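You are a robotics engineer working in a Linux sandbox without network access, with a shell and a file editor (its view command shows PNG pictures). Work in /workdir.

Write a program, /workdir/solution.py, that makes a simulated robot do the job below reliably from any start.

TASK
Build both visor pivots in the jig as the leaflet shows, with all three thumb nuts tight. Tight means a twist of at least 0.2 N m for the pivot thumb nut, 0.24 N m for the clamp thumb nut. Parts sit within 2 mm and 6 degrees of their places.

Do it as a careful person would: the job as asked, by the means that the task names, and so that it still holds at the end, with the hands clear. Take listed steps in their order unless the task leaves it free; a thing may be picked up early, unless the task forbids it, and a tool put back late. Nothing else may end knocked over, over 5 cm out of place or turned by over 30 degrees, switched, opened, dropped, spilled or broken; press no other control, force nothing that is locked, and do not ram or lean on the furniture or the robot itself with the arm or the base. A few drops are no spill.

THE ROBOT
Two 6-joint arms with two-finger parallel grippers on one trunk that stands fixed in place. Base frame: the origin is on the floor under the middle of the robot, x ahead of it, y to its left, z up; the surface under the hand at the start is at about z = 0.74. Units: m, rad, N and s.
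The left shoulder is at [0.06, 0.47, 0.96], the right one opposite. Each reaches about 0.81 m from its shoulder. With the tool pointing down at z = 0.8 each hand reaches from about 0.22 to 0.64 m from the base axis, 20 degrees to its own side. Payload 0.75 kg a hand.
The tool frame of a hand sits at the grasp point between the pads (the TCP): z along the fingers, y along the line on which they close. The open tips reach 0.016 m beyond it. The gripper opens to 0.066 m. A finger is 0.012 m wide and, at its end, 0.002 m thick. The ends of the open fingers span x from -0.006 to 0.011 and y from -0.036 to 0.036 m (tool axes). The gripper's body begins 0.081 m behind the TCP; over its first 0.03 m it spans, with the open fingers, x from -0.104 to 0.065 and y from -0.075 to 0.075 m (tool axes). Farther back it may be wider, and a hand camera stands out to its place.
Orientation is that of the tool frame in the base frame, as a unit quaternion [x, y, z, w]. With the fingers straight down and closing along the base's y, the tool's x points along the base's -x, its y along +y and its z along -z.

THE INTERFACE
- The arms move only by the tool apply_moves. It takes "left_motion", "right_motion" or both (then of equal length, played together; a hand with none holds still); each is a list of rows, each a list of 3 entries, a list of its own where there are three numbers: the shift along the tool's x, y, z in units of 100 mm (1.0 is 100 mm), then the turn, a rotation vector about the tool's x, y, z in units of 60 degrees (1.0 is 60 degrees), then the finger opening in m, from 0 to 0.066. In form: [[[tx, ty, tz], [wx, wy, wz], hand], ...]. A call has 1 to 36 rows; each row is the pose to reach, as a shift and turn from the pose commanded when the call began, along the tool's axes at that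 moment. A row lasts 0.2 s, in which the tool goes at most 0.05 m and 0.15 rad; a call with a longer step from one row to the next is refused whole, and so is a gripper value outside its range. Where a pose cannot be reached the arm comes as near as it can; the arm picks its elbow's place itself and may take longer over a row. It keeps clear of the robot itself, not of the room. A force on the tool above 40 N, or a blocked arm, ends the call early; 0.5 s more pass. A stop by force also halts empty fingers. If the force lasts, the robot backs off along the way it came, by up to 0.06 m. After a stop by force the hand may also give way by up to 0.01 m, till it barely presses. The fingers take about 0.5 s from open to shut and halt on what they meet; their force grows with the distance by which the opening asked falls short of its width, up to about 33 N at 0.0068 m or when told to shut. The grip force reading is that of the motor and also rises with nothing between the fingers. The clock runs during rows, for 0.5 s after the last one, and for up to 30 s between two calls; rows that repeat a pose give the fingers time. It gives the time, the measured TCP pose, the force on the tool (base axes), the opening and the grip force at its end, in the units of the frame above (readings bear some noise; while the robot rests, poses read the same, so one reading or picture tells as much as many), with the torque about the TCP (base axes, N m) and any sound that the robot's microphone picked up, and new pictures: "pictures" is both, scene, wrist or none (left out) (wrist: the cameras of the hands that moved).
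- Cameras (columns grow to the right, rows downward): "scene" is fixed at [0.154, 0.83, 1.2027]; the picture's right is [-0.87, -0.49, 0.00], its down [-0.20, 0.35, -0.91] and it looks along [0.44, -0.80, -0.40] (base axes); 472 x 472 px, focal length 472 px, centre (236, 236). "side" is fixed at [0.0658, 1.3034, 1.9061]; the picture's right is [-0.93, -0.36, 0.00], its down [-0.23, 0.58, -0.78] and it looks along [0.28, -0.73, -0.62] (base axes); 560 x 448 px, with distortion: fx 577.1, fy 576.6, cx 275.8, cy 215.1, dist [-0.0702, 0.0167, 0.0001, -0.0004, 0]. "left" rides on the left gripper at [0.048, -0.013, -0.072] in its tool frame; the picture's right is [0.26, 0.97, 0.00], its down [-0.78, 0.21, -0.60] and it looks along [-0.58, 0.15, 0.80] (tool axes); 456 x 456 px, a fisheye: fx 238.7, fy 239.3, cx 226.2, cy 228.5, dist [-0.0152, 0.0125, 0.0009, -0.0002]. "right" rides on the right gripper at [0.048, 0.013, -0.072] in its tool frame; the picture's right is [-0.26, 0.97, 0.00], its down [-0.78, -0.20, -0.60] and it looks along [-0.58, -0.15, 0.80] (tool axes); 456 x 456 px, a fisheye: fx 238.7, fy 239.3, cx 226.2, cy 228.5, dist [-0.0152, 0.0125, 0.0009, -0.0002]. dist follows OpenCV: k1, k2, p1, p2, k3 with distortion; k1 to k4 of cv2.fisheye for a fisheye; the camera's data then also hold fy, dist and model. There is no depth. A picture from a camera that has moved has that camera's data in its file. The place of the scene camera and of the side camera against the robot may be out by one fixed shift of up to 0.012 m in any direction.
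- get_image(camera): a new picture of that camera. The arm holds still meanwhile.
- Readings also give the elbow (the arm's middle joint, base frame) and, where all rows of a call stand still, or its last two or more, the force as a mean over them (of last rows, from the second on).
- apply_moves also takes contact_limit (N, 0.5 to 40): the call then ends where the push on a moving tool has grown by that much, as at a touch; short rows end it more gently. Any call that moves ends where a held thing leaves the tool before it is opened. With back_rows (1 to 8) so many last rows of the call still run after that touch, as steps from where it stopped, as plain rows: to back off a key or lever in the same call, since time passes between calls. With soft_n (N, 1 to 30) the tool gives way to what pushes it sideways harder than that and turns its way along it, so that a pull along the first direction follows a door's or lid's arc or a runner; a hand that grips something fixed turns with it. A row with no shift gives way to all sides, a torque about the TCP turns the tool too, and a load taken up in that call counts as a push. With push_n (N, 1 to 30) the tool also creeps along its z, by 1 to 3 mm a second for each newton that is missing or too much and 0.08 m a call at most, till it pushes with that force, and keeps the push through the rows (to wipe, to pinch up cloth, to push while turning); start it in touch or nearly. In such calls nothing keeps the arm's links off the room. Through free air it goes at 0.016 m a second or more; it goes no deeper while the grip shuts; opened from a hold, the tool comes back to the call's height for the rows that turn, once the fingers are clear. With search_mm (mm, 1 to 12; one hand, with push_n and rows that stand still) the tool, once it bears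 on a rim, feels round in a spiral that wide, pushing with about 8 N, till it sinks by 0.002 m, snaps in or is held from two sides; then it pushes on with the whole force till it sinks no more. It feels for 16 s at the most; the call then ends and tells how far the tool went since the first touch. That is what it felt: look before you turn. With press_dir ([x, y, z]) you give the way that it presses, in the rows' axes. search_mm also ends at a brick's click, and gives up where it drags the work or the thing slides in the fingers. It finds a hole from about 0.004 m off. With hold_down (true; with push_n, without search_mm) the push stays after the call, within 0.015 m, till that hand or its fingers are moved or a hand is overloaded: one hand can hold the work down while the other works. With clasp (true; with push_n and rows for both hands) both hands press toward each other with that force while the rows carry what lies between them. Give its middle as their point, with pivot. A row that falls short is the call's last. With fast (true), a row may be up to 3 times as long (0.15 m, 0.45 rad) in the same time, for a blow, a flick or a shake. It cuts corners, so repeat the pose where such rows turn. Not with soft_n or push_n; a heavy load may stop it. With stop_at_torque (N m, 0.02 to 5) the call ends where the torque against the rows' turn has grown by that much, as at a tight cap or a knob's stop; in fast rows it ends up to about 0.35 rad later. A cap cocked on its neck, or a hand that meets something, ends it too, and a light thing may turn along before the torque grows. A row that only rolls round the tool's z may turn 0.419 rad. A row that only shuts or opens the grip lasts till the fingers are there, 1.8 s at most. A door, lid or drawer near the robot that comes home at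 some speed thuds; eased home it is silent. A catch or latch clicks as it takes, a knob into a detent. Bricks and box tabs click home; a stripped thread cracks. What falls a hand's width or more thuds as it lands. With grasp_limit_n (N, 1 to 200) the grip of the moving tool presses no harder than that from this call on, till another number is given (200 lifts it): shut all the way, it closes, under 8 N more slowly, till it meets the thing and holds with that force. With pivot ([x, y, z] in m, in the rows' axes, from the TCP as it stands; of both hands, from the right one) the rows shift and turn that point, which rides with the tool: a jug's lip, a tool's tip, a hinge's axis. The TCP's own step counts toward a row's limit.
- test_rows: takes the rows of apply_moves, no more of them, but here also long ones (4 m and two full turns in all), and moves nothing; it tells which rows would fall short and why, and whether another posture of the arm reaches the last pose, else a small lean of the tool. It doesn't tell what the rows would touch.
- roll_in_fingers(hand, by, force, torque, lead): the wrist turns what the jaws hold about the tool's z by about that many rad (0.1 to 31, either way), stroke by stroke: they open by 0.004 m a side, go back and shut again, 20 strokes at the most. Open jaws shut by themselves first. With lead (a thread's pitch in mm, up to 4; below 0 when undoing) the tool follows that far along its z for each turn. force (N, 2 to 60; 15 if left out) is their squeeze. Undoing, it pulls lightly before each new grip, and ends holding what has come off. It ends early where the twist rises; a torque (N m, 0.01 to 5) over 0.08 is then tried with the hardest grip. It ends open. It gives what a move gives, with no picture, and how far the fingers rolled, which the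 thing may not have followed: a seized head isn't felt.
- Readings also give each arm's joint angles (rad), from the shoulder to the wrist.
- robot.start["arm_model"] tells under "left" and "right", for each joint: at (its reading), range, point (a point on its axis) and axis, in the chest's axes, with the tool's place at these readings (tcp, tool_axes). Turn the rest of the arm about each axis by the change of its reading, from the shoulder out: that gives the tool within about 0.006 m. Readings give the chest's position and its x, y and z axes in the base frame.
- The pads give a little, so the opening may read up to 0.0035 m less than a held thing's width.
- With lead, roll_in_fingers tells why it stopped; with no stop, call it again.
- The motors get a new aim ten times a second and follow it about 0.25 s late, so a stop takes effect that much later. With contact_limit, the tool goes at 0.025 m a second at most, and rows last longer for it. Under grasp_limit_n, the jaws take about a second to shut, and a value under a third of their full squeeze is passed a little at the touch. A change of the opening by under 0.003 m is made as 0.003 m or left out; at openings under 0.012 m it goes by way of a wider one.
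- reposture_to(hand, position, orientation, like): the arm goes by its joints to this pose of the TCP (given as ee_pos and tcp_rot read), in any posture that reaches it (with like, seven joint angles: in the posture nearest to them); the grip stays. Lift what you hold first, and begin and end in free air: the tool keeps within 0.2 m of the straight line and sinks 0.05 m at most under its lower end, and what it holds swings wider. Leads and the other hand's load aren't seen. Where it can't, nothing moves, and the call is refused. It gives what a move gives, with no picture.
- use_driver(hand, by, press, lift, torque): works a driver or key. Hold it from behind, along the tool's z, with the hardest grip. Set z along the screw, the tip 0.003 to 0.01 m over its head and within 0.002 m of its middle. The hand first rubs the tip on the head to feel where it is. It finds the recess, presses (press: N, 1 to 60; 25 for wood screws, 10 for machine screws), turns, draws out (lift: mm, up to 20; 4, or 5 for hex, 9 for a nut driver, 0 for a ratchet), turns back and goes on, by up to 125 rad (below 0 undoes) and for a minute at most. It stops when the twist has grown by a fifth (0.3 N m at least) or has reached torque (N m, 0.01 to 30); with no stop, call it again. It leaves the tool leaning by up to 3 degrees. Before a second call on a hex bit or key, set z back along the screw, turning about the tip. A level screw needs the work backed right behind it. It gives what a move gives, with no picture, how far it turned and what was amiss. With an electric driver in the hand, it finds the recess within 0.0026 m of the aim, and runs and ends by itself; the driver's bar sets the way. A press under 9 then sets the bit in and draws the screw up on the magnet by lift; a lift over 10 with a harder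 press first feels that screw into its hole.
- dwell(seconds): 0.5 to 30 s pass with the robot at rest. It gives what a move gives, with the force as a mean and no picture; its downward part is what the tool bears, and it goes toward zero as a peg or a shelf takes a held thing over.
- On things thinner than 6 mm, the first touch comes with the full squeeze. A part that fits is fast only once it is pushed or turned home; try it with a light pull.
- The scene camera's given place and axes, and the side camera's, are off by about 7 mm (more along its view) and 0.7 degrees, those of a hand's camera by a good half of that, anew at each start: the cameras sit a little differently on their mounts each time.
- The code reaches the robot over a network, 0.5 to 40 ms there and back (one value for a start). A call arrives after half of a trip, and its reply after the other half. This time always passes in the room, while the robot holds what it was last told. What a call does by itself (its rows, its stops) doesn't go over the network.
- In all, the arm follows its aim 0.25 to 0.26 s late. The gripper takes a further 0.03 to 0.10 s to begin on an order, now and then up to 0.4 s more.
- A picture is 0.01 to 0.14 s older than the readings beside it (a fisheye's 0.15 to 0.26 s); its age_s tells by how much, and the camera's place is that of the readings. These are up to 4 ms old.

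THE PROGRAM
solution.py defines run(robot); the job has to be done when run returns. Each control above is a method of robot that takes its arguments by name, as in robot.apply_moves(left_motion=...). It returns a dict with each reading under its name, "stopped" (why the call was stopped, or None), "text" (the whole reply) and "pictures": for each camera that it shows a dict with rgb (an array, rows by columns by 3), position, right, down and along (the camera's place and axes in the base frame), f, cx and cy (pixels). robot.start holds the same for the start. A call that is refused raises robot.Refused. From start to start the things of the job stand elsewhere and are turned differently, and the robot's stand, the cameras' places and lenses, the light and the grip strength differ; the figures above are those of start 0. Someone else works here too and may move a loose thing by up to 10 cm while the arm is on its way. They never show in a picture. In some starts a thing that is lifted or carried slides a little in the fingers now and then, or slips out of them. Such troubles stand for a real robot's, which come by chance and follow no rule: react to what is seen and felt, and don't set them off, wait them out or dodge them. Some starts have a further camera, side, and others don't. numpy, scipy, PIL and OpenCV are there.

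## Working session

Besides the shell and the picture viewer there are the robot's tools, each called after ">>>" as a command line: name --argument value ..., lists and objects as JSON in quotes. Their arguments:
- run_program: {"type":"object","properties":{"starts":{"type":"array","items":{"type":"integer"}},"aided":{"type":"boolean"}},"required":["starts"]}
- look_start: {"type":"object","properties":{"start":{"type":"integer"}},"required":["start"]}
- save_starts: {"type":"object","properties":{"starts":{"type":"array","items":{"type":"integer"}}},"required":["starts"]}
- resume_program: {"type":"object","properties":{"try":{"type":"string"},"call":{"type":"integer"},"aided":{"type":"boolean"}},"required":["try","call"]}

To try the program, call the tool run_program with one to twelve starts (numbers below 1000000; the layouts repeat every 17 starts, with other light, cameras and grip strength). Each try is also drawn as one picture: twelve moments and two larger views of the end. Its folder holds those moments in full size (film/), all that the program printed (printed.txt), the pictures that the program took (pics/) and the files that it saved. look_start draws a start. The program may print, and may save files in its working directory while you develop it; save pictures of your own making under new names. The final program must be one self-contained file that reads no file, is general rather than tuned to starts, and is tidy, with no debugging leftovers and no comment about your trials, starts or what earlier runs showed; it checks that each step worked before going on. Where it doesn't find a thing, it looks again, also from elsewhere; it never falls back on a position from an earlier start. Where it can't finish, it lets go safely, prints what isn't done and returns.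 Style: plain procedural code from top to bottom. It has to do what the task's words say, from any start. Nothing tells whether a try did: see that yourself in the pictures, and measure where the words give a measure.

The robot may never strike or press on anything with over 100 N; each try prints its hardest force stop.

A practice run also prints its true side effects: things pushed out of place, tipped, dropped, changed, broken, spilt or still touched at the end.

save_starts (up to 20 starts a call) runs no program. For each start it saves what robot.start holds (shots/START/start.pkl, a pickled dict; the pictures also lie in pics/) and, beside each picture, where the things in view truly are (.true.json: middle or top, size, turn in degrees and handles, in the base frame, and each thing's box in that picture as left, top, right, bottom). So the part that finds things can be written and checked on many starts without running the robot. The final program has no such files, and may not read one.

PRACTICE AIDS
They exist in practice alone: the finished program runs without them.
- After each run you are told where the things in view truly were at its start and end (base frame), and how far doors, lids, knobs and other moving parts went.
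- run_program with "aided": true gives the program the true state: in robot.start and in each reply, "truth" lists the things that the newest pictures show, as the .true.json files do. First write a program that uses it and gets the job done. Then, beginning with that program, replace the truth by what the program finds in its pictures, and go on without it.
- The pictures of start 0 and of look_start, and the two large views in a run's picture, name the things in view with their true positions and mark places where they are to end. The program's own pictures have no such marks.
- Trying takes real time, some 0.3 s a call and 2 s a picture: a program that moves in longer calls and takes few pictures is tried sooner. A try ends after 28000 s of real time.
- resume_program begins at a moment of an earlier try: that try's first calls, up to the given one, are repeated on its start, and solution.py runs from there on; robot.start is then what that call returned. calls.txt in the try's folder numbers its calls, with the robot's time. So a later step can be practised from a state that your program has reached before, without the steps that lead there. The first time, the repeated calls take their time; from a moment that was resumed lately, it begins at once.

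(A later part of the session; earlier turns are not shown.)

```bash
cd /workdir; cat src/g_work.py
```

```text
# ---------------------------------------------------------------- the jig and what goes on it

# For each part: its place on the back plate (plate and clamp nut: on the jig), the direction from which the pads
# close on it there (None: any), and the pins that it meets on its way down, each as the part's height over its
# place when it meets the pin, the place of the hole along the part, and how freely the arm may shake then.
PLACES = dict(plate=((54, 0, DECK), 0, [(6.0, 0, 1)]),
              clamp=((0, 0, 27), None, [(15.5, 0, 1)]),
              pawl=((47, 16, 8, -0.03), 0, [(8.0, 0, 1)]),
              buffer=((32, 2, 8), np.pi / 2, [(8.0, 0, 1)]),
              catch=((30, -16, 8), 0, [(8.0, 10, 1)]),
              wheel=((0, 0, 8), 0, [(29.0, 0, 1), (9.5, 0, 0.8)]),
              cover=((0, 0, 18), 0, [(19.0, 0, 1), (6.0, 56, 0.5)]),
              nut=((0, 0, 26), None, [(11.0, 0, 1)]))
TWISTS = dict(clamp=0.24, nut=0.2)       # N m, at least
STEPS = [(kind, side) for kind, sides in zip(PLACES, [(0, 1), (0,)] + [(1, 0), (0, 1)] * 3) for side in sides]


def place_of(kind, side):
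    """A part's pose on the jig."""
    under = np.eye(4) if kind in ('plate', 'clamp') else shift(*PLACES['plate'][0])
    return turn(z=side * np.pi) @ under @ flat(*PLACES[kind][0])


def fitting_point(kind, side):
    return apply(place_of(kind, side), [GRIPS[kind][0], 0, 0])


def fitters(kind, side):
    """The hands that reach a part's place from straight above."""
    point = apply(state['things']['jig'], fitting_point(kind, side))
    return [hand for hand in HANDS if norm((point - arms[hand]['shoulder'])[:2]) < REACH - 17]


def see_work(view, radius=14):
    """Fits the jig, with what is built on it, to a view; the back plate under the hand counts most.
    Tells whether it was there."""
    hold, jig = arms[view['hand']]['holds'], state['things']['jig']
    others = [(hold['kind'], view_tool(view) @ hold['pose'])] if hold else []
    under = (inv(jig) @ view_tool(view))[0, 3]
    SHAPES['work'] = joined([('jig', np.eye(4), 0.3 if len(state['built']) > 1 else 1)] + [
        (kind, T, 1 if kind == 'plate' and T[0, 3] * under > -1000 else 0.3) for kind, T in state['built']])
    jig, spread = flat(*jig[:2, 3], TABLE, yaw_of(jig)), [5, 5, 1, 0.005, 0.005, 0.05]
    starts = [jig @ turn(z=a) for a in np.arange(-(radius // 10), radius // 10 + 1) * 0.02]
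    start = slide('work', starts, view, radius, others, blur=1 + radius / 20)[0][1]
    result = max((fit('work', start @ shift(*d), [view], spread, others, start, reaches=(3, 2))
                  for d in ((0, 0), (2.5, 0), (-2.5, 0), (0, 2), (0, -2))), key=lambda r: r['score'])
    result = fit('work', result['pose'], [view], spread, others, start, reaches=(2, 1.5, 1.5))
    note('   work', unstep(inv(state['things']['jig']) @ result['pose']) * [1, 1, 1, 1e3, 1e3, 1e3],  #D
         round(result['score'], 2), round(result['seen'], 2))  #D
    if result['score'] > 0.35:
        state['things']['jig'] = result['pose']
    return result['score'] > 0.35


def overview(hand, x, y, lean):
    arms[hand]['opening'] = OPEN
    return look_from(hand, within_reach(hand, shift(x, y, 915) @ turn(y=-lean) @ DOWN))


def find_jig(views):
    """Finds the jig again in views from high up, wherever it has been pushed, and then from close by."""
    before = state['things']['jig']
    yaws = yaw_of(before) + np.radians(np.arange(-87, 88, 3))
    for jig in (best_place('jig', fixture_map(views), yaws, -0.7, before[:2, 3], 160), before):
        state['things']['jig'], middle = jig, apply(jig, [0, 0, DECK])
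        hand = views[-1]['hand']
        view = look_from(hand, viewpoint(hand, middle, 110, 0, 0))
        keep('drawn', view)  #D
        note('jig at', show(jig))  #D
        if see_work(view, 30):
            return
    raise Trouble('the jig is not to be found')


# ---------------------------------------------------------------- bringing the jig within reach

# The jig's moves are planned on a grid of stands, each a place on the table (x + iy) and a yaw.
STAND_STEP = np.array([6.0, 6.0, 0.3])
STAND_GRID = (57, 81, 9)
OWN_STAND = (46, 40, 4)
PUSHED_AT, SWINGS_ABOUT = 105.0, -70.0       # along the jig


def as_complex(points):
    return points[..., 0] + 1j * points[..., 1]


def look_up(image, places):
    return image[tuple(cells_of(np.c_[places.real, places.imag]).T)]


def cost_of_stands(at, yaw, spare):
    """How awkward the work would be with the jig standing so; endless where some place on it is out of reach."""
    points = at + np.exp(1j * yaw) * as_complex(np.array([[fitting_point(*job)] for job in STEPS]))
    left, right = (abs(points - as_complex(arms[hand]['shoulder'])) + spare for hand in HANDS)
    from_right = np.array([(side != (np.sin(yaw) < 0)) | (kind == 'clamp') for kind, side in STEPS])
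    passed_over = (np.where(from_right, right, left) > REACH - 15).sum(0)
    inside = at.real - 130 * abs(np.cos(yaw)) - 50 * abs(np.sin(yaw)) - state['front'] - spare
    in_reach = (np.minimum(left, right).max(0) < REACH - 19) & (points.real.min(0) > TRUNK + 46 + spare)
    return np.where(in_reach & (inside > -10), 25 * passed_over + 4 * (4 - inside).clip(0), np.inf)


def tolls_of(at, yaw, own):
    """What it costs to pass through each stand: little over the bare table, much where loose parts lie."""
    plan, covered = floor_plan('jig'), np.zeros((2, len(at)))
    plan[:cells_of(np.array([state['front'] - 15, 0]))[0]] = 8
    for angle in np.unique(yaw):
        outline = apply(turn(z=angle), np.c_[box(-133, 133, -53, 53), np.zeros(4)])[:, 1::-1] / CELL + 60
        under = cv2.fillConvexPoly(np.zeros((121, 121), np.float32), np.round(outline).astype(np.int32), 1)
        for row, height in zip(covered, (8, TAKEN)):
            row[yaw == angle] = look_up(cv2.filter2D(np.float32(plan == height), -1, under), at[yaw == angle])
    barred, parts = covered
    return np.where(barred < barred[own] + 0.5, 180 * (parts > 0.5) + 6 * (barred > 0.5), np.inf)


def moves_from(at, yaw, own):
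    """Each pull and push: what it is from the jig's own stand, and for all stands where it leads and what it costs.
    An arm is strong enough for these only near the line to its shoulder."""
    def index(places, yaws):
        steps = np.c_[places.real - at[0].real, places.imag - at[0].imag, yaws - yaw[0]] / STAND_STEP
        return np.ravel_multi_index(tuple(steps.round().astype(int).T), STAND_GRID, 'clip').astype(np.int32)

    toll, crowded = tolls_of(at, yaw, own), cv2.dilate(floor_plan('jig'), np.ones((15, 15))) > 0
    for hand, way, slant in product(HANDS, (1, -1), (0, 0.24, -0.24)):
        line = as_complex(arms[hand]['shoulder']) - at
        along, cost = way * line / abs(line) * np.exp(1j * slant), 90.0
        for length in range(6, 181, 6):
            to, far = index(at + along * length, yaw), np.maximum(abs(line), abs(line - along * length))
            cost = cost + toll[to] + 3.5 - way + 5 * abs(slant) + np.where(far < REACH + 105, far > REACH + 40, np.inf)
            if length == 18 or length > 18 and length % 12 == 0:
                d = along[own] * length
                yield (pull_jig, hand, np.array([d.real, d.imag, 0])), to, np.float32(cost)
    for hand, end, sense in product(HANDS, (1, -1), (1, -1)):
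        pivot, lever = at + SWINGS_ABOUT * end * np.exp(1j * yaw), end * (PUSHED_AT - SWINGS_ABOUT - 65j * sense)
        cost = np.where(look_up(crowded, pivot + lever * np.exp(1j * yaw)), np.inf, 150)
        for angle in sense * STAND_STEP[2] * np.arange(4):
            heading = np.exp(1j * (yaw + angle))
            to = index(pivot - SWINGS_ABOUT * end * heading, yaw + angle)
            line = pivot + lever * heading - as_complex(arms[hand]['shoulder'])
            across, beyond = abs(np.cos(np.angle(line / heading))), (abs(line) - REACH + 14).clip(0)
            cost = cost + np.where((across < 0.8) & (beyond < 100), 15 * across + beyond / 5 + 4 * toll[to], np.inf)
            if angle:
                yield (push_jig, hand, end, angle), to, np.float32(cost)


def next_move():
    """The first move on the cheapest way to a good stand, as an action and its arguments; None if the jig has one."""
    jig, own = state['things']['jig'], np.ravel_multi_index(OWN_STAND, STAND_GRID)
    steps = (np.indices(STAND_GRID).reshape(3, -1).T - OWN_STAND) * STAND_STEP
    at, yaw = as_complex(jig[:2, 3] + steps[:, :2]), yaw_of(jig) + steps[:, 2]
    moves, value = list(moves_from(at, yaw, own)), np.float32(cost_of_stands(at, yaw, 10 * steps.any(1)))
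    stay = value[own]
    for _ in range(5):
        for _, to, cost in moves:
            value = np.minimum(value, cost + value[to])
    note('plan', value[own], stay, show(jig), 'front', state['front'])  #D
    if value[own] == np.inf:
        raise Trouble('there is no room to bring the jig within reach')
    return min(moves, key=lambda m: m[2][own] + value[m[1][own]])[0] if value[own] < stay else None


def swung(end, angle):
    """The jig's pose when a push from the side at one end (1 or -1) has swung it by this angle."""
    return state['things']['jig'] @ shift(SWINGS_ABOUT * end) @ turn(z=angle) @ shift(-SWINGS_ABOUT * end)


def push_path(hand, end, angle):
    """The poses with which shut fingers come up to the jig's side, swing it and leave it."""
    toward = np.sign(end * angle)
    for way, face in ((1, 11), (-1, 5)):
        touch = flat(PUSHED_AT * end, -toward * (50 + face), 6 + TIP, -way * toward * np.pi / 2) @ DOWN
        stages = [(0, 12)] + [(k, 0) for k in np.linspace(0, 1.05, 7)] + [(1.05, 14)]
        path = [within_reach(hand, swung(end, angle * k) @ touch @ shift(-way * back), REACH - 14) for k, back in stages]
        if all(reachable(hand, T, REACH) for T in path):
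            return path
    raise Trouble('the %s hand cannot swing the jig' % hand)


def look_at_jig(hand, goal):
    view = look_from(hand, goal)
    keep('stud', view)  #D
    if not see_work(view, 25):
        raise Trouble('the jig is not where it was')


def push_jig(hand, end, angle):
    """Swings the jig by pushing one end of it aside."""
    use(hand)
    arms[hand]['opening'] = OPEN
    look_at_jig(hand, raised(hand, push_path(hand, end, angle)[0], TABLE + 80))
    set_fingers(hand, 0, grasp_limit_n=200)
    path = push_path(hand, end, angle)
    note('push', hand, end, angle, show(path[0] @ DOWN), show(path[-2] @ DOWN))  #D
    settle_at(hand, path[0], 2.5)
    move(hand, path[1], pace=8)
    move(hand, *path[2:-1], pace=6, force=13 * unit((path[1] - path[0])[:3, 3]) + [0, 0, 3])
    note('   pushed', pose_gap(path[-2], tool(hand))[:3], np.array(state['reply'][hand + '_ft_force']))  #D
    move(hand, shift(*(path[-1] - path[-2])[:2, 3], 4) @ tool(hand))
    draw_back(hand)
    state['things']['jig'] = swung(end, angle)


def pull_jig(hand, d):
    """Takes the jig by its middle stud, or the nut on it, with one pad behind it, and slides it by d."""
    use(hand)
    stud = apply(state['things']['jig'], [0, 0, 32])
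    out = unit((stud - arms[hand]['shoulder']) * [1, 1, 0])
    line = d * np.sign(d @ out)
    for lean in np.arange(0, 1.0, 0.04):
        G = turn(z=np.arctan2(line[1], line[0])) @ turn(y=-lean) @ turn(z=np.pi / 2) @ DOWN @ shift(-4, 0, 5 - TIP)
        if all(reachable(hand, shift(*stud + d * k) @ G, REACH - 12) for k in (0, 1)):
            break
    arms[hand]['opening'] = opening = 28 + 20 * (len(state['built']) > 2)
    look_at_jig(hand, shift(*stud) @ G @ shift(z=-45))
    stud = apply(state['things']['jig'], [0, 0, 30 + 5 * lean + (5 + 8 * lean) * bool(state['built'])])
    note('pull', hand, stud, d, lean)  #D
    settle_at(hand, shift(*stud) @ G, 2.5)
    set_fingers(hand, 0, grasp_limit_n=200)
    start = tool(hand)
    for _ in range(5):
        if gap_of(hand) < 3 or move(hand, shift(*d) @ start, pace=4, rest=1, force=15 * unit(d) + [0, 0, 9]):
            break
    bear(hand, [tool(hand)], None)
    note('   pulled', (tool(hand) - start)[:3, 3], gap_of(hand))  #D
    state['things']['jig'] = shift(*(tool(hand) - start)[:2, 3]) @ state['things']['jig']
    let_go(hand, opening)


def place_jig():
    """Pulls and swings the jig till the hands reach all places on it from straight above."""
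    for _ in range(9):
        best = next_move()
        if best is None:
            return
        action, hand, *arguments = best
        action(hand, *arguments)
        x, y = state['things']['jig'][:2, 3]
        find_jig([overview(hand, x - 30 - 40 * k, y + 50 * k, 0) for k in (-1, 1)])
    if not all(fitters(*job) for job in STEPS):
        raise Trouble('the jig does not come within reach')


# ---------------------------------------------------------------- fitting parts

def plan_fitting(part, side):
    """A grip with which a hand can both take a part and fit it: (hand, grip, opening, pose on the jig), or None."""
    kind, things, found = part['kind'], standing(part), []
    closing = PLACES[kind][1]
    for hand in fitters(kind, side) if part['flat'] else ():
        for spin in spins(kind):
            G = grip_on(kind, spin)
            opening, gap = free_opening(part['pose'] @ G, GRIPS[kind][2], things)
            if gap < 2 or not reachable(hand, part['pose'] @ G):
                continue
            ways = spins(kind)[::3] if closing is None else [closing, closing + np.pi]
            for way in ways if SHAPES[kind].get('round') else [spin]:
                end = state['things']['jig'] @ place_of(kind, side) @ grip_on(kind, way)
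                if reachable(hand, end, REACH - 6):
                    cost = sum(abs(posture(hand, T)[5]) for T in (part['pose'] @ G, end)) - gap * 4
                    found.append((cost, hand, G, opening, way))
    return min(found, key=lambda c: c[0])[1:] if found else None


def aim(hand, kind, side, way, offset):
    """The tool's pose that holds the part at this offset from its place."""
    held = arms[hand]['holds']['pose']
    goal = state['things']['jig'] @ place_of(kind, side) @ offset
    if SHAPES[kind].get('round'):
        goal = goal @ turn(z=way - yaw_of(inv(held) @ DOWN))
    return goal @ inv(held)


def error_of(hand, kind, side):
    """The held part's pose to its place."""
    return inv(state['things']['jig'] @ place_of(kind, side)) @ tool(hand) @ arms[hand]['holds']['pose']


def see_both(hand):
    """Finds the held part and the work in a picture."""
    view, hold = take_view(hand), arms[hand]['holds']
    found = in_hand(hand, view, 2), see_work(view)
    keep('over', view, kind=hold['kind'], held=hold['pose'], jig=state['things']['jig'], built=list(state['built']))  #D
    if not all(found):
        raise Trouble('the %s is not where it should be' % ('jig' if found[0] else hold['kind']))
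    if tilt_of(DOWN @ hold['pose']) > 0.25:
        raise Trouble('the %s has tipped in the fingers' % hold['kind'])


def find_pin(hand, kind, side, way, level, hole, vigour):
    """Sets the held part down on a pin, each time where the hole is then most likely to meet it, till it sinks.
< truncated lines 293-324 >
...kind][2]
    travel(hand, aim(hand, kind, side, way, shift(z=pins[0][0] + 11)))
    renew_command(hand)
    see_both(hand)
    note('   hover', unstep(error_of(hand, kind, side)) * [1, 1, 1, 1e3, 1e3, 1e3])  #D
    for k, pin in enumerate(pins):
        if k:
            press_down(hand, error_of(hand, kind, side)[2, 3] - pin[0] - 4, 0)
        find_pin(hand, kind, side, way, *pin)
    press_down(hand, error_of(hand, kind, side)[2, 3] - 5 * (kind in TWISTS), 3)
    note('   home', unstep(error_of(hand, kind, side)) * [1, 1, 1, 1e3, 1e3, 1e3],  #D
         'F', np.array(state['reply'][hand + '_ft_force']))  #D
    bear(hand, [tool(hand)], None)
    height, arms[hand]['holds'] = error_of(hand, kind, side)[2, 3], None
    return height


def on_its_pin(kind, side, view, height=0.0):
    """Fits a part that should sit this high over its place. Gives its pose to the place, or None."""
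    jig = state['things']['jig']
    place, others = jig @ place_of(kind, side), [(other, jig @ T) for other, T in state['built']]
    spread = [0.4, 0.4, 3, 0.02, 0.02, 0.001 if SHAPES[kind].get('round') else 0.1]
    starts = [place @ flat(0, 0, height + z, yaw) for z in (0, 2.5, -2 if height else 6)
              for yaw in ((0, 0.1, -0.1, 0.2, 0.33) if kind == 'pawl' else (0,))]
    others = [other for other in others if norm(other[1][:3, 3] - place[:3, 3]) > 1]
    result = max((fit(kind, T, [view], spread, others) for T in starts), key=lambda r: r['score'])
    keep('placed', view, kind=kind, pose=result['pose'], jig=jig, built=list(state['built']))  #D
    note('   placed', kind, unstep(inv(place) @ result['pose']) * [1, 1, 1, 1e3, 1e3, 1e3], round(result['score'], 2))  #D
    return inv(place) @ result['pose'] if result['score'] > (0.55 if kind in ('pawl', 'buffer') else 0.44) else None


def sits(kind, seen):
    """Whether a part, as seen on its pin, is all the way down. A picture tells the height of a small one less well."""
    return seen is not None and seen[2, 3] < (2.5 if SHAPES[kind]['size'] > 25 else 5)


def tighten(hand, twist):
    """Turns a nut on with the hardest grip till the wrist's give shows this twist. Gives the most that it showed."""
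    arm, most = arms[hand], 0.0
    renew_command(hand)
    set_fingers(hand, 0, grasp_limit_n=200)
    gap = gap_of(hand)
    for k in range(16):
        angle = arm['sense'] * command_of(hand)[5] + 0.05
        if roll(hand, angle)['stopped'] or gap_of(hand) < gap - 1.5:
            break
        felt = WRIST_STIFFNESS * (angle - arm['sense'] * read_joints(hand)[5])
        note('     twist', round(angle, 2), round(felt, 2), state['reply'][hand + '_torque'][2], round(gap_of(hand), 1))  #D
        most = max(most, felt)
        if most >= twist or k > 3 and most < 0.15:
            break
    return most


def over_stud(hand, kind, side, height):
    """The tool's pose, turned as it is now, with its axis on a stud and the pads at a nut of this height."""
    point = apply(state['things']['jig'] @ place_of(kind, side), [0, 0, height + GRIPS[kind][1] + TIP])
    return flat(*point, yaw_of(tool(hand) @ DOWN)) @ DOWN


def reach_round(hand, kind, side, height, angle):
    """Opens the hand, rolls it to an angle and brings it round a nut again. Gives the nut's height as then seen."""
    arms[hand]['opening'], arms[hand]['landings'] = GRIPS[kind][2] + 18, 2
    play(hand, [command_of(hand), lifted(hand, command_of(hand), 4)])
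    roll(hand, angle)
    poise(hand, over_stud(hand, kind, side, height) @ shift(-3.5), 0, tolerance=1.3)
    view = take_view(hand)
    seen = on_its_pin(kind, side, view, height) if see_work(view) else None
    report(kind, side)  #D
    return max(0, height - 0.8 if seen is None else seen[2, 3])


def screw_down(hand, kind, side, height, snug=False):
    """Runs a nut down its stud with a light grip, stroke by stroke, and then tightens it.
    The wrist's friction is part of the twist that it shows, so that has to pass the twist that is asked."""
    heights, twists = [], []
    for _ in range(24):
        height = reach_round(hand, kind, side, height, -2.7)
        heights.append(height)
        note('    stroke', round(height, 1), snug)  #D
        if snug:
            twists.append(tighten(hand, TWISTS[kind] + 0.18))
            snug = twists[-1] > 0.15
        else:
            set_fingers(hand, 0, rest=0, grasp_limit_n=16)
            if gap_of(hand) < GRIPS[kind][2] - 8:
                raise Trouble('the %s is not on its stud' % kind)
            stalled = len(heights) < 2 or 2.5 < height > heights[-2] - 0.3
            bear(hand, [over_stud(hand, kind, side, height - 1)], 0 if stalled else None)
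            stopped = roll(hand, 2.7, stop_at_torque=0.1 if height < 2.5 else 0.2)['stopped']
            snug = stopped and height < 2.5 or max(heights[-2:]) < 1
        bear(hand, [tool(hand)], None)
        if twists and max(twists) >= TWISTS[kind] + max(0.08, 0.21 - 0.03 * sum(twist > 0.15 for twist in twists)):
            return
    raise Trouble('the %s does not come tight' % kind)


def knurl_turn(before, after):
    """The angle by which the 24 teeth of the clamp nut have turned between two views from one place."""
    angles = np.radians(np.arange(360))
    rim = [np.c_[r * np.cos(angles), r * np.sin(angles), np.full(360, 16)] for r in (14.4, 15, 15.6, 16.2)]
    pixels = project(before, apply(inv(camera(before)) @ state['things']['jig'] @ place_of('clamp', 0), rim))
    first, second = (np.fft.fft(sample(prepare(view)['sharp'], pixels), axis=1)[:, 20:29] for view in (before, after))
    return np.angle((first * second.conj()).sum()) / 24


def clamp_holds(hand):
    """Rests the open fingers on the jig, either side of the clamp nut, and watches whether the nut turns back."""
    rests = [state['things']['jig'] @ flat(0, 0, DECK + TIP, yaw + aside) @ DOWN @ shift(-4)
             for aside in (0, 0.4, -0.4) for yaw in (0, np.pi)]
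    rest = next((T for T in rests if reachable(hand, T, REACH - 4)), None)
    if rest is None:
        raise Trouble('the %s hand does not reach the middle of the jig' % hand)
    let_go(hand, 50)
    move(hand, rest @ shift(z=-45))
    settle_at(hand, rest @ shift(z=-5), 2.5)
    press_down(hand, 7, 3)
    call('dwell', seconds=2)
    before = take_view(hand)
    call('dwell', seconds=12)
    after = take_view(hand)
    see_work(after)
    keep('watch', before, jig=state['things']['jig'], built=list(state['built']))  #D
    keep('watch', after, jig=state['things']['jig'], built=list(state['built']))  #D
    note('   WATCH %.2f' % np.degrees(knurl_turn(before, after)), 'Fz', push_of(hand), pose_gap(rest, tool(hand))[:3])  #D
    report('clamp', 0)  #D
    draw_back(hand, 24)
    return knurl_turn(before, after) < 0.009


def secure_clamp(hand):
    """A clamp nut that feels tight may yet work loose. It is then eased off and turned home in one brisk twist."""
    for _ in range(6):
        if clamp_holds(hand):
            return
        for angle, options in ((-2.4, {}), (2.7, dict(stop_at_torque=0.35))):
            reach_round(hand, 'clamp', 0, 0, -0.5)
            set_fingers(hand, 0, grasp_limit_n=200)
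            bear(hand, [tool(hand)], None)
            roll(hand, angle, **options)
            note('   BRISK', angle, read_joints(hand)[5], state['reply'][hand + '_torque'][2], round(gap_of(hand), 1))  #D
            bear(hand, [tool(hand)], None)
        screw_down(hand, 'clamp', 0, 0, snug=True)
    print('The clamp nut is tight, but may work loose.')


def finish(hand, kind, side, height):
    """Lets go of a fitted part, or first screws it down, and looks whether it sits in its place."""
    if kind in TWISTS:
        screw_down(hand, kind, side, height)
    if kind == 'clamp':
        secure_clamp(hand)
    let_go(hand, GRIPS[kind][2] + 9)
    arms[hand]['opening'] = OPEN
    view = look_from(hand, raised(hand, shift(*tool(hand)[:2, 0] * -10) @ tool(hand), tool(hand)[2, 3] + 5))
    state['built'].append((kind, place_of(kind, side)))
    seen = on_its_pin(kind, side, view) if see_work(view) else None
    report(kind, side)  #D
    if not sits(kind, seen):
        state['built'].pop()
        raise Trouble('the %s does not sit in its place' % kind)
    state['mistaken'] = []


def hover_over(kind, side):
    """Finds the work from above a part's place. Gives the hand, its grip on a part there, and the view."""
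    place = state['things']['jig'] @ place_of(kind, side)
    grips = [(hand, grip_on(kind, spin)) for hand in HANDS for spin in spins(kind)]
    grips = [(hand, G) for hand, G in grips if reachable(hand, place @ G, REACH - 6)]
    if not grips:
        raise Trouble('no hand reaches the place of the %s' % kind)
    hand, G = min(grips, key=lambda grip: norm(pose_gap(place @ grip[1], tool(grip[0])) * [1, 1, 1, 40, 40, 40]))
    use(hand)
    arms[hand]['opening'] = OPEN
    view = look_from(hand, place @ G @ shift(z=-38))
    if not see_work(view):
        raise Trouble('the jig is not where it was')
    return hand, G, view


def square_pawl(side):
    """A pawl is free to swing on its pin. Looks at it, and squares it between the pads where it has swung."""
    for tries_left in (3, 2, 1, 0):
        hand, G, view = hover_over('pawl', side)
        seen = on_its_pin('pawl', side, view)
        report('pawl', side)  #D
        if seen is not None and -0.05 < yaw_of(seen) < 0.04 + 0.05 * (tries_left < 2):
            return
        if tries_left:
            set_fingers(hand, 22, rest=0)
            settle_at(hand, state['things']['jig'] @ place_of('pawl', side) @ G)
            set_fingers(hand, 0, grasp_limit_n=200)
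            bear(hand, [tool(hand)], None)
            let_go(hand, 22)
    raise Trouble('the pawl does not lie square on its pin')


def found_in_place(kind, side):
    """After a mishap: looks whether the part sits on its pin all the same. Gives the hand and its height, or None."""
    hand, _, view = hover_over(kind, side)
    seen = on_its_pin(kind, side, view, 4 * (kind in TWISTS))
    if seen is None or not (seen[2, 3] < 9.5 if kind in TWISTS else sits(kind, seen)):
        return None
    state['loose'] = [part for part in state['loose'] if part['kind'] != kind or not is_over('jig', middle_of(part))]
    return hand, seen[2, 3]


# ---------------------------------------------------------------- the job

def survey():
    """Views of the whole table, half of them by each hand; each time from other places."""
    views, aside = [], (0, 50, -40, 25)[state['surveys'] % 4]
    state['surveys'] += 1
    for hand, edge, inward in (('left', 560, -1), ('right', -460, 1)):
        use(hand)
        for x, lean, ys in ((300, 0, (0, 200, 400)), (425, 0, (480, 300, 100)), (545, 0.35, (0, 200, 400))):
            views += [overview(hand, x + abs(aside) / 3, edge + inward * (y + aside), lean) for y in ys]
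    for view in views:  #D
        keep('survey', view)  #D
    return views


def jig_views(hand, jig):
    """Views of the jig with the hand turned and leant in many ways."""
    use(hand)
    centre, views = apply(jig, [0, 0, DECK]), []
    out = centre - arms[hand]['shoulder']
    for spin, lean, tip, distance in ((0, 0, 0, 130), (-1.2, 0.5, 0.3, 100), (-2.4, 0.3, -0.3, 140),
                                      (0, 0.7, 0, 80), (1.2, 0.5, -0.35, 100), (2.4, 0.3, 0.3, 140)):
        for more in np.arange(0, 1, 0.05):
            T = shift(*centre) @ turn(z=np.arctan2(out[1], out[0])) @ turn(y=-lean - more) @ turn(x=tip) \
                @ turn(z=spin) @ DOWN @ shift(-10, 0, -distance)
            if reachable(hand, T, REACH - 4):
                views.append(look_from(hand, T))
                break
    for view in views:  #D
        keep('jig', view)  #D
    return views


def take_stock():
    """Finds the jig and all loose parts; the first time also the boards, and the errors of the arms."""
    views = survey()
    if 'things' in state:
        find_jig(views)
    else:
        for hand in HANDS:
            find_mount(hand, [view for view in views if view['hand'] == hand])
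        things = find_fixtures(views)
        calibrate(views + jig_views('right', things['jig']) + jig_views('left', things['jig']), things)
        state['things'] = things
    state['loose'] = find_parts(views)


def fetch(kind, side):
    """Gets a part into a hand that can fit it, first moving it to a better spot if need be."""
    place, other = (apply(state['things']['jig'], fitting_point(kind, k)) for k in (side, 1 - side))
    parts = [part for part in state['loose'] if part['kind'] == kind]
    if not parts:
        raise Trouble('no %s is to be seen' % kind)
    part = min(parts, key=lambda p: (other - place)[1] * middle_of(p)[1] - 1e6 * is_over('jig', middle_of(p)))
    for _ in range(6):
        examine(part)
        plan = plan_fitting(part, side)
        if plan is None:
            lay_aside(part, fitters(kind, side))
        elif take(plan[0], part, *plan[1:3]):
            return plan[0], plan[3]
        if not any(other is part for other in state['loose']):
            part = state['loose'][-1]
    raise Trouble('the %s cannot be taken' % kind)


def do_step(kind, side, after_mishap):
    if not state['built'] or not all(fitters(*job) for job in STEPS):
        place_jig()
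    fitted = found_in_place(kind, side) if after_mishap else None
    if fitted is None:
        for part in [part for part in state['loose'] if part['kind'] == kind and is_over('jig', middle_of(part))]:
            examine(part)
            lay_aside(part, fitters(kind, side))
        if kind in ('buffer', 'wheel', 'cover'):
            square_pawl(side)
        hand, way = fetch(kind, side)
        fitted = hand, fit_part(hand, kind, side, way)
    finish(fitted[0], kind, side, fitted[1])


def run(robot):
    state.update(robot=robot, reply=robot.start, built=[], loose=[], mistaken=[], surveys=0)
    for hand in HANDS:
        set_up_arm(hand, robot.start)
    mishaps, unsure = [], True
    while len(state['built']) < len(STEPS) and mishaps.count(len(state['built'])) < 4 and len(mishaps) < 14:
        try:
            if unsure:
                for hand in HANDS:
                    free_hand(hand)
                take_stock()
            unsure = False
            snap(STEPS[len(state['built'])])  #D
            do_step(*STEPS[len(state['built'])], len(state['built']) in mishaps)
        except (Trouble, robot.Refused) as trouble:
            print('Mishap:', trouble)
            note('MISHAP', trouble)  #D
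            mishaps.append(len(state['built']))
            unsure = True
    for hand in HANDS:
        for action in (free_hand, park):
            try:
                action(hand)
            except (Trouble, robot.Refused) as trouble:
                print('Mishap:', trouble)
    left_over = ['%s %d' % (kind, side + 1) for kind, side in STEPS[len(state['built']):]]
    print('Not done: ' + ', '.join(left_over) if left_over else 'Both pivots are built and all three nuts are tight.')
```

```bash
cd /workdir; sed -n 288,330p src/g_work.py; cat src/a_head.py; cat src/dev.py
```

```text
        raise Trouble('the %s has tipped in the fingers' % hold['kind'])


def find_pin(hand, kind, side, way, level, hole, vigour):
    """Sets the held part down on a pin, each time where the hole is then most likely to meet it, till it sinks.
    A hole far along the part is met by swinging the part about the pin that it is on already."""
    def miss():
        return apply(error_of(hand, kind, side), [hole, 0, 0]) - [hole, 0, level]

    line, swings = np.arange(-3, 3.01, 0.2), hole > 30
    spots = np.stack(np.meshgrid(line * (not swings), line), -1)
    along_tool = spots @ (inv(state['things']['jig'] @ place_of(kind, side)) @ tool(hand))[:2, :2]
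    chance = np.exp(-norm(along_tool / [1.2, 0.65]) ** 2) + 0.04 * np.exp(-norm(spots / 2.5) ** 2)
    arms[hand]['landings'], sunk = 1, -2.6 if kind == 'nut' else -3.3
    for _ in range(4 if swings else 13):
        x, y = spots.reshape(-1, 2)[cv2.GaussianBlur(chance, (0, 0), 2.5).argmax()]
        goal = aim(hand, kind, side, way, flat(0, 0, level, y / hole) if swings else shift(x, y, level))
        poise(hand, goal, 3, vigour, 1.5 if level > 25 else 0.6, apply(arms[hand]['holds']['pose'], [hole, 0, 0]))
        sink(hand, max(2, miss()[2] + 4.3))
        note('     sunk', miss(), 'Fz', state['reply'][hand + '_ft_force'][2])  #D
        if miss()[2] > -3.3 and (miss()[2] < -1 or push_of(hand) < 4.7):
            sink(hand, 3)
        see_both(hand)
        if sunk <= miss()[2] < -1.5 and push_of(hand) < 5.5:
            sink(hand, 3)
            see_both(hand)
        note('   peck', level, np.array([x, y]), miss(), unstep(error_of(hand, kind, side))[3:] * 1e3,  #D
             'F', np.array(state['reply'][hand + '_ft_force']), arms[hand]['landing'] * 1e3)  #D
        if miss()[2] < sunk:
            return
        chance *= 1 - 0.85 * np.exp(-(norm(spots - miss()[:2] * [not swings, 1]) / 0.8) ** 4)
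    raise Trouble('the %s does not go onto its pin' % kind)


def fit_part(hand, kind, side, way):
    """Carries the held part to its place and pushes it home, or as far as its thread. Gives its height then."""
    pins = PLACES[kind][2]
    travel(hand, aim(hand, kind, side, way, shift(z=pins[0][0] + 11)))
    renew_command(hand)
    see_both(hand)
    note('   hover', unstep(error_of(hand, kind, side)) * [1, 1, 1, 1e3, 1e3, 1e3])  #D
    for k, pin in enumerate(pins):
        if k:
"""Builds two visor pivots in their jig. Lengths are in mm, angles in rad, poses are 4 x 4 matrices."""
from itertools import product

import cv2
import numpy as np
from scipy.spatial import ConvexHull
from scipy.spatial.transform import Rotation

HANDS = ('left', 'right')
TABLE = 740.0
state = {}
arms = {}


# ---------------------------------------------------------------- poses

def shift(x=0.0, y=0.0, z=0.0):
    T = np.eye(4)
    T[:3, 3] = x, y, z
    return T


def turn(x=0.0, y=0.0, z=0.0):
    T = np.eye(4)
    T[:3, :3] = cv2.Rodrigues(np.array([x, y, z], float))[0]
    return T


def step(d):
    """The pose made of the shift d[:3] and the rotation vector d[3:]."""
    return shift(*d[:3]) @ turn(*d[3:])


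def unstep(T):
    return np.r_[T[:3, 3], Rotation.from_matrix(T[:3, :3]).as_rotvec()]


def inv(T):
    U = np.eye(4)
    U[:3, :3] = T[:3, :3].T
    U[:3, 3] = -T[:3, :3].T @ T[:3, 3]
    return U


def apply(T, points):
    return np.asarray(points, float) @ T[:3, :3].T + T[:3, 3]


def norm(v):
    return np.linalg.norm(v, axis=-1)


def unit(v):
    return v / np.maximum(norm(v), 1e-9)[..., None]


def wrap(angle):
    return (angle + np.pi) % (2 * np.pi) - np.pi


def yaw_of(T):
    return np.arctan2(T[1, 0] - T[0, 1], T[0, 0] + T[1, 1])


def tilt_of(T):
    return np.arccos(np.clip(T[2, 2], -1, 1))


def flat(x, y, z, yaw=0.0):
    return shift(x, y, z) @ turn(z=yaw)


DOWN = turn(y=np.pi)


import pickle, time, traceback
LOG = []; TRUTH = {}; MOVES = []; SNAPS = {}
DBG = open('dbg.txt', 'w')
np.set_printoptions(suppress=True, precision=1, linewidth=220)
def note(*a):
    print('[%d %.0fs]' % (state.get('calls', 0), state['reply']['time']), *a, file=DBG, flush=True)
_call = call
def call(control, **arguments):
    state['calls'] = state.get('calls', 0) + 1
    r = _call(control, **arguments)
    extra = [l for l in r['text'].split('\n') if not l.startswith(('left_', 'right_', 'time', 'chest', 'left joints', 'right joints', 'stops so far'))]
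    if extra or r['stopped']: note('  >', control, extra)
    for t in r.get('truth') or []: pass
    return r
def keep(tag, view, **more):
    v = {k: view[k] for k in ('hand', 'q', 'gap', 'lens')}
    v['png'] = cv2.imencode('.png', view['rgb'])[1]
    LOG.append(dict(tag=tag, view=v, call=state['calls'], truth=state['reply'].get('truth'), **more))
_run = run
def run(robot):
    try:
        _run(robot)
    except Exception:
        traceback.print_exc(file=DBG); traceback.print_exc(limit=-2)
    s = dict(robot.start); s['pictures'] = {k: v for k, v in s['pictures'].items() if k in HANDS}
    pickle.dump(dict(start=s, log=LOG, moves=MOVES, snaps=SNAPS, arms=arms, state={k: v for k, v in state.items() if k not in ('robot', 'reply', 'views')}), open('log.pkl', 'wb'))
    DBG.flush()
NAMES={'back plate':'plate','ratchet wheel':'wheel','pawl':'pawl','buffer':'buffer','release catch':'catch','pivot cover':'cover','pivot thumb nut':'nut','clamp thumb nut':'clamp'}
OFF=dict(plate=8,cover=18,pawl=-13.3,catch=20)
def show(T): return np.r_[T[:3,3],np.degrees(yaw_of(T)),np.degrees(tilt_of(T))]
def true_pose(t): return flat(t['centre'][0]*1e3,t['centre'][1]*1e3,t['foot_top_z'][0]*1e3,np.radians(t['yaw']))@shift(-OFF.get(NAMES.get(t['name']),0))
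def true_parts():
    J=[true_pose(t) for t in TRUTH.values() if t['name']=='pivot jig'][0];d=state['things']['jig'][:3,3]-J[:3,3];out=[]
    for t in list(TRUTH.values())[::-1]:
        if t['name'] in NAMES and not any(p['kind']==NAMES[t['name']] and norm(p['pose'][:3,3]-true_pose(t)[:3,3])<110 for p in out):
            out.append(dict(kind=NAMES[t['name']],pose=shift(*d)@true_pose(t),flat=True))
    return out
def report(kind,side):
    L=state['reply'].get('truth') or [];J=[t for t in L if t['name']=='pivot jig']
    if not J: return
    J=true_pose(J[0])
    if abs(wrap(yaw_of(J)-yaw_of(state['things']['jig'])))>1.5: J=J@turn(z=np.pi)
    c=[(unstep(inv(J@place_of(kind,side))@true_pose(t))*[1,1,1,57.3,57.3,57.3],t['tilt']) for t in L if NAMES.get(t['name'])==kind]
    if c: note('TRUE',kind,side,*min(c,key=lambda d:norm(d[0][:3])))
def snap(label):
    SNAPS[state['calls']] = pickle.dumps((arms, {k: v for k, v in state.items() if k not in ('robot', 'reply', 'views')})); note('=====', label)
```

```bash
cd /workdir; cat src/b_arm.py
```

```text
# ---------------------------------------------------------------- arms

JOINTS = [0, 1, 3, 4, 5, 6]
SHOULDER = np.eye(6)[1]    # the joint that lowers the whole arm
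WRIST = 199.7          # from the wrist's centre to the TCP
REACH = 594.0          # from the shoulder to the wrist's centre
TIP = 15.8             # from the TCP to the fingertips
WRIST_STIFFNESS = 12.5   # N m for each rad that the last joint trails its command
GIVE = np.array([6, 6, 2.8, 9, 3.6, 0]) / 1e6      # rad by which each joint yields to a torque of 1 N mm
TRUNK = 214.0          # the middle of the gripper's body has to stay ahead of this
OPEN = 66.0
CLEAR = 865.0          # height of the TCP on the way from place to place
LOWEST = np.array([-1.9, -1.2, 0.5, -1.3, 0.2, -2.98])
HIGHEST = np.array([1.9, 1.2, 2.9, 1.3, 2.15, 2.98])


def set_up_arm(hand, start):
    model = start['arm_model'][hand]
    chest = np.array(start['chest position'])
    home = shift(*1000 * (model['tcp'] + chest))
    home[:3, :3] = Rotation.from_matrix(np.array(model['tool_axes']).T).as_matrix()
    points = 1000 * (np.array(model['point']) + chest)[JOINTS]
    arms[hand] = dict(
        home=home, at=np.array(model['at'])[JOINTS], points=points, shoulder=points[1],
        axes=unit(np.array(model['axis'])[JOINTS]),
        sense=np.sign(model['axis'][0][2]),    # of the first and last joints: the arms are mirror images
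        mount=inv(read_pose(hand, start)) @ picture_pose(start['pictures'][hand]),
        errors=np.zeros(12),       # of the six joints' readings, and of the camera's mount
        lag=np.array([[-2.5, 6, -0.5, -2, -4, -3], [2.8, 43, 11, 2, 4, 3]]) / 1000,
        landing=np.array([2, 6, 6, -1, 1, 2]) / 1000, landings=1,
        command=None, opening=OPEN, holds=None)


def forward(hand, q, jacobian=False):
    arm = arms[hand]
    T, axes, points = np.eye(4), [], []
    for axis, point, angle in zip(arm['axes'], arm['points'], q - arm['at']):
        axes.append(T[:3, :3] @ axis)
        points.append(apply(T, point))
        joint = turn(*axis * angle)
        joint[:3, 3] = point - joint[:3, :3] @ point
        T = T @ joint
    T = T @ arm['home']
    if jacobian:
        return T, np.r_[np.cross(axes, T[:3, 3] - points).T, np.transpose(axes)]
    return T


def pose_gap(goal, T):
    return np.r_[goal[:3, 3] - T[:3, 3], cv2.Rodrigues(goal[:3, :3] @ T[:3, :3].T)[0].ravel()]


def inverse(hand, goal, q):
    scale = np.array([1, 1, 1, 300, 300, 300])
    for _ in range(25):
        T, J = forward(hand, q, True)
        J = J * scale[:, None]
        d = np.linalg.solve(J.T @ J + 5 * np.eye(6), J.T @ (pose_gap(goal, T) * scale))
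        q = q + d / max(1, abs(d).max() / 0.4)
        if abs(d).max() < 1e-5:
            break
    return q


def stretch(hand, T):
    return norm(apply(T, [0, 0, -WRIST]) - arms[hand]['shoulder'])


def posture(hand, goal):
    """The true joint angles for a pose of the tool, or None if it is out of reach."""
    if stretch(hand, goal) > REACH:
        return None
    out = apply(goal, [0, 0, -WRIST]) - arms[hand]['shoulder']
    swing = np.arctan2(out[1], out[0])
    swing, roll = arms[hand]['sense'] * np.array([swing, wrap(swing - yaw_of(goal @ DOWN))])
    q = inverse(hand, goal, np.array([swing, 0.5, 1.4, 0, 1.25, roll]))
    q[5] = wrap(q[5])
    read = q - arms[hand]['errors'][:6]
    if (read < LOWEST).any() or (read > HIGHEST).any() or norm(pose_gap(goal, forward(hand, q))) > 0.2:
        return None
    return q


def clear_of_trunk(T):
    return apply(T, [(-60, 0, -125), (0, 43, -70), (0, -43, -70)])[:, 0].min() > TRUNK


def read_pose(hand, reply):
    T = shift(*1000 * np.array(reply[hand + '_ee_pos']))
    T[:3, :3] = Rotation.from_quat(reply[hand + '_tcp_rot']).as_matrix()
    return T


def read_joints(hand):
    """The joint angles that agree best with both the angles and the pose as they read."""
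    q = np.array(state['reply'][hand + '_joint angles'])[JOINTS]
    T, J = forward(hand, q, True)
    scale = np.array([1, 1, 1, 200, 200, 200]) / 200
    J = J * scale[:, None]
    gap = pose_gap(read_pose(hand, state['reply']), T) * scale
    return q + np.linalg.solve(J.T @ J + np.eye(6), J.T @ gap)


def tool(hand):
    """Where the tool truly is."""
    return forward(hand, read_joints(hand) + arms[hand]['errors'][:6])


def gap_of(hand):
    return 1000 * state['reply'][hand + '_opening']


def push_of(hand):
    """The upward force on the tool."""
    return state['reply'][hand + '_ft_force'][2]


def call(control, **arguments):
    state['reply'] = getattr(state['robot'], control)(**arguments)
    return state['reply']


def send(hand, rows, **options):
    """Plays rows, each a step from the pose now commanded, with the opening that the hand has been given."""
    arm = arms[hand]
    motion = [[[float(v) for v in d[:3] / 100], [float(v) for v in d[3:] * 3 / np.pi], float(arm['opening']) / 1000]
              for d in rows]
    reply = call('apply_moves', **{hand + '_motion': motion}, **options)
    if reply['stopped'] or 'short by' in reply['text']:
        arm['command'] = None
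    if arm['holds'] and ('left the tool' in reply['text'] or gap_of(hand) < arm['holds']['gap'] - 5):
        raise Trouble('the %s slipped out of the fingers' % release(hand, known=False)['kind'])
    return reply


def release(hand, known=True):
    """Books what the hand held as a loose part again."""
    hold, arms[hand]['holds'] = arms[hand]['holds'], None
    state['loose'].append(dict(kind=hold['kind'], pose=tool(hand) @ hold['pose'], flat=known))
    return state['loose'][-1]


def renew_command(hand):
    """Tells the arm anew where it is to be, since rows only give steps from there; after a stop, where it is."""
    arm, here = arms[hand], np.clip(read_joints(hand) - 0.012 * SHOULDER, LOWEST - 0.05, HIGHEST + 0.05)
    for q in [here] if arm['command'] is None else [arm['command'], here]:
        T = forward(hand, q)
        try:
            call('reposture_to', hand=hand, position=(T[:3, 3] / 1000).tolist(),
                 orientation=Rotation.from_matrix(T[:3, :3]).as_quat().tolist(), like=np.insert(q, 2, 0).tolist())
        except state['robot'].Refused:
            continue
        arm['command'] = q
        return
    raise Trouble('the %s arm takes no command where it is' % hand)


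def command_of(hand):
    """The joint angles that the arm has been told to take."""
    if arms[hand]['command'] is None:
        renew_command(hand)
    return arms[hand]['command']


def play(hand, commands, **options):
    """Plays a row for each of these joint commands. Tells whether all were played."""
    arm = arms[hand]
    while commands:
        batch, commands = commands[:20], commands[20:]
        origin = inv(forward(hand, command_of(hand)))
        arm['command'] = batch[-1]
        send(hand, [unstep(origin @ forward(hand, q)) for q in batch], **({} if commands else options))
        if arm['command'] is None:
            return False
    return True


def lags(hand, q):
    """How far friction and weight hold the joints off their commands as they rise (first row) and as they fall."""
    reach = norm((apply(forward(hand, q), [0, 0, -WRIST]) - arms[hand]['shoulder'])[:2])
    return arms[hand]['lag'] + np.outer([30e-6, 68e-6], SHOULDER) * (reach - 500)


def bear(hand, goals, load):
    """Leads the tool through nearby poses while it presses straight down as if it were to sink by load more.
    With no load (None) the joints are left in the middle of their friction."""
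    offsets, commands = arms[hand]['errors'][:6], []
    q = read_joints(hand) + offsets
    lag = lags(hand, q).mean(0)
    if load is not None:
        give = forward(hand, q, True)[1][2] * [0, 1, 1, 0, 0, 0]
        lag = np.r_[lag[0], lags(hand, q)[0, 1], lag[2:]] + load * give / (give @ give)
    for goal in goals:
        q = inverse(hand, goal, q)
        commands.append(q - offsets - lag)
    play(hand, commands)


def press_down(hand, distance, load):
    bear(hand, [shift(z=-d) @ tool(hand) for d in np.r_[np.arange(0, distance, 2.5), distance, distance]], load)


def lowered(hand, q, depth):
    """The joint angles with which the shoulder alone has let the tool down by depth."""
    return q - SHOULDER * depth / forward(hand, q, True)[1][2, 1]


def lifted(hand, q, height):
    """The command with which the shoulder, that has come down under the command q, lifts the tool again."""
    return lowered(hand, q, -height) - SHOULDER * np.ptp(lags(hand, q)[:, 1])


def poise(hand, goal, above, vigour=1.0, tolerance=0.6, point=(0, 0, 0), **options):
    """Lifts the tool, shakes the joints loose and lets it down by the shoulder alone till it is so far above a nearby
    goal; and again, while a point that rides with the tool would miss its place there."""
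    arm, offsets = arms[hand], arms[hand]['errors'][:6]
    aim = lowered(hand, inverse(hand, goal, read_joints(hand) + offsets), -above) - offsets
    swing = vigour * np.array([12, 0, -20, 20, 20, 20]) / 1000
    for k in range(5):
        q = aim - arm['landing']
        up = lifted(hand, q, 10 * vigour - above)
        rows = [up + swing * share for share in (1, 1, 0.5, 0.2, 0, 0)] + [(up + 2 * q) / 3, q, q]
        if not play(hand, [(command_of(hand) + rows[0]) / 2] + rows, **options):
            continue
        arm['landings'] += 1
        arm['landing'] += (read_joints(hand) - aim) / min(arm['landings'], 3)
        end = forward(hand, lowered(hand, read_joints(hand) + offsets, tool(hand)[2, 3] - goal[2, 3]))
        note('     poise', (end - goal)[:2] @ np.r_[point, 1], round(tool(hand)[2, 3] - goal[2, 3], 1),  #D
             (read_joints(hand) - q) * 1e3, 'Fz', state['reply'][hand + '_ft_force'][2])  #D
        if norm(apply(end, point) - apply(goal, point)) < tolerance * (1 + k / 5):
            return


def sink(hand, depth, **options):
    """Lets the tool down slowly by the shoulder alone."""
    q = command_of(hand)
    play(hand, [lowered(hand, q, d) for d in np.r_[np.arange(2, depth, 2), depth, depth]], **options)


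def roll(hand, angle, **options):
    """Turns the last joint so that the tool rolls to this angle from the middle of its range."""
    arm = arms[hand]
    by = angle - arm['sense'] * command_of(hand)[5]
    arm['command'] = np.r_[arm['command'][:5], arm['sense'] * angle]
    return send(hand, [np.eye(6)[5] * a for a in np.linspace(0, by, int(abs(by) / 0.41) + 2)[1:]], **options)


def follow(hand, path, rest=0, free=True, **options):
    """Leads the joints through the readings in path, each commanded ahead by what its friction holds back.
    A move through free air also shows how much that is."""
    arm, command = arms[hand], command_of(hand)
    last, run, commands = read_joints(hand), np.zeros(6), []
    lag = lags(hand, last)
    stuck = np.array([np.minimum(lag[0], last - command), np.maximum(lag[1], last - command)])
    before = last, command, arm['lag'].copy()  #D
    for q in path:
        moves = abs(q - last) > 0.0012
        run = np.where(moves, q - last + run * (run * (q - last) > 0), run)
        lag = lags(hand, q)
        aim = np.where(moves, q - np.where(run > 0, *np.where(abs(run) < 0.03, stuck, lag)), command)
        d = unstep(inv(forward(hand, command)) @ forward(hand, aim))
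        count = int(max(norm(d[:3]) / 46, norm(d[3:]) / 0.142)) + 1
        commands += [command + (aim - command) * k / count for k in range(1, count + 1)]
        last, command = np.where(moves, q, last), aim
    if not play(hand, commands + [command] * rest, **options):
        return False
    seen = read_joints(hand) - command
    MOVES.append((hand, before, np.array(path[-3:]), len(path), run, command, read_joints(hand)))  #D
    for side, sign in enumerate((1, -1)):
        change = np.clip(seen - lag[side], -0.012, 0.012) * [0.2, 0.35, 0.15, 0.15, 0.1, 0.2]
        arm['lag'][side] += change * (run * sign > 0.02) * free
    return True


def move(hand, *goals, pace=42.0, rest=0, force=(0, 0, 0), **options):
    """Takes the tool along straight lines through true poses, leading it by what it takes to exert a force."""
    offsets = arms[hand]['errors'][:6]
    q0, path = read_joints(hand) + offsets, []
    for goal in goals:
        q1 = posture(hand, goal)
        if q1 is None:
            raise Trouble('the %s hand cannot reach %s' % (hand, goal[:3, 3].round()))
        start = forward(hand, q0)
        count = int(max(norm(goal[:3, 3] - start[:3, 3]) / pace, norm(unstep(inv(start) @ goal)[3:]) / 0.13)) + 1
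        for k in np.arange(1, count + 1) / count:
            q = q0 + (q1 - q0) * k
            T, J = forward(hand, q, True)
            T[:3, 3] = start[:3, 3] + (goal[:3, 3] - start[:3, 3]) * k
            path.append((inverse(hand, T, q) if stretch(hand, T) < REACH + 3 else q) - offsets + GIVE * (force @ J[:3]))
        q0 = q1
    return follow(hand, path, rest, not any(force), **options)


def within_reach(hand, T, limit=REACH - 8):
    """T, leant outward about its TCP as far as the arm's length asks."""
    out = unit((T[:3, 3] - arms[hand]['shoulder']) * [1, 1, 0])
    for lean in np.arange(0, 1.0, 0.02):
        leant = shift(*T[:3, 3]) @ turn(out[1] * lean, -out[0] * lean) @ shift(*-T[:3, 3]) @ T
        if stretch(hand, leant) < limit:
            break
    return leant


def raised(hand, T, height):
    """The pose straight above T at this height, drawn in toward the shoulder if the arm is too short for it."""
    T = shift(z=max(0.0, height - T[2, 3])) @ T
    inward = unit((arms[hand]['shoulder'] - T[:3, 3]) * [1, 1, 0])
    while stretch(hand, T) > REACH - 1:
        T = shift(*inward) @ T
    return T


def travel(hand, goal, **options):
    """Goes to a pose over the top of everything on the table."""
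    for _ in range(2):
        here = tool(hand)
        way = [raised(hand, T, CLEAR) for T in (here, goal) if T[2, 3] < CLEAR - 12]
        if norm(here[:2, 3] - goal[:2, 3]) < 25 and min(here[2, 3], goal[2, 3]) > CLEAR - 45:
            way = []
        if move(hand, *[T for T in way if posture(hand, T) is not None], goal, **options):
            return
    raise Trouble('the %s arm is stopped on its way' % hand)


def draw_back(hand, distance=34.0, **options):
    """Draws the hand straight back along its fingers."""
    here = tool(hand)
    q = read_joints(hand) + arms[hand]['errors'][:6]
    path = [inverse(hand, here @ shift(z=-d), q) - arms[hand]['errors'][:6] for d in np.r_[2, 6, 11, 20, distance]]
    follow(hand, path, **options)


def set_fingers(hand, opening, rest=1, **options):
    arms[hand]['opening'] = opening
    send(hand, [np.zeros(6)] * (1 + rest), **options)


def park(hand):
    side = np.sign(arms[hand]['shoulder'][1])
    goal = flat(330, 420 * side, 900) @ DOWN
    if norm(tool(hand)[:3, 3] - goal[:3, 3]) > 30:
        travel(hand, goal)


class Trouble(Exception):
    """A step cannot be done."""
```

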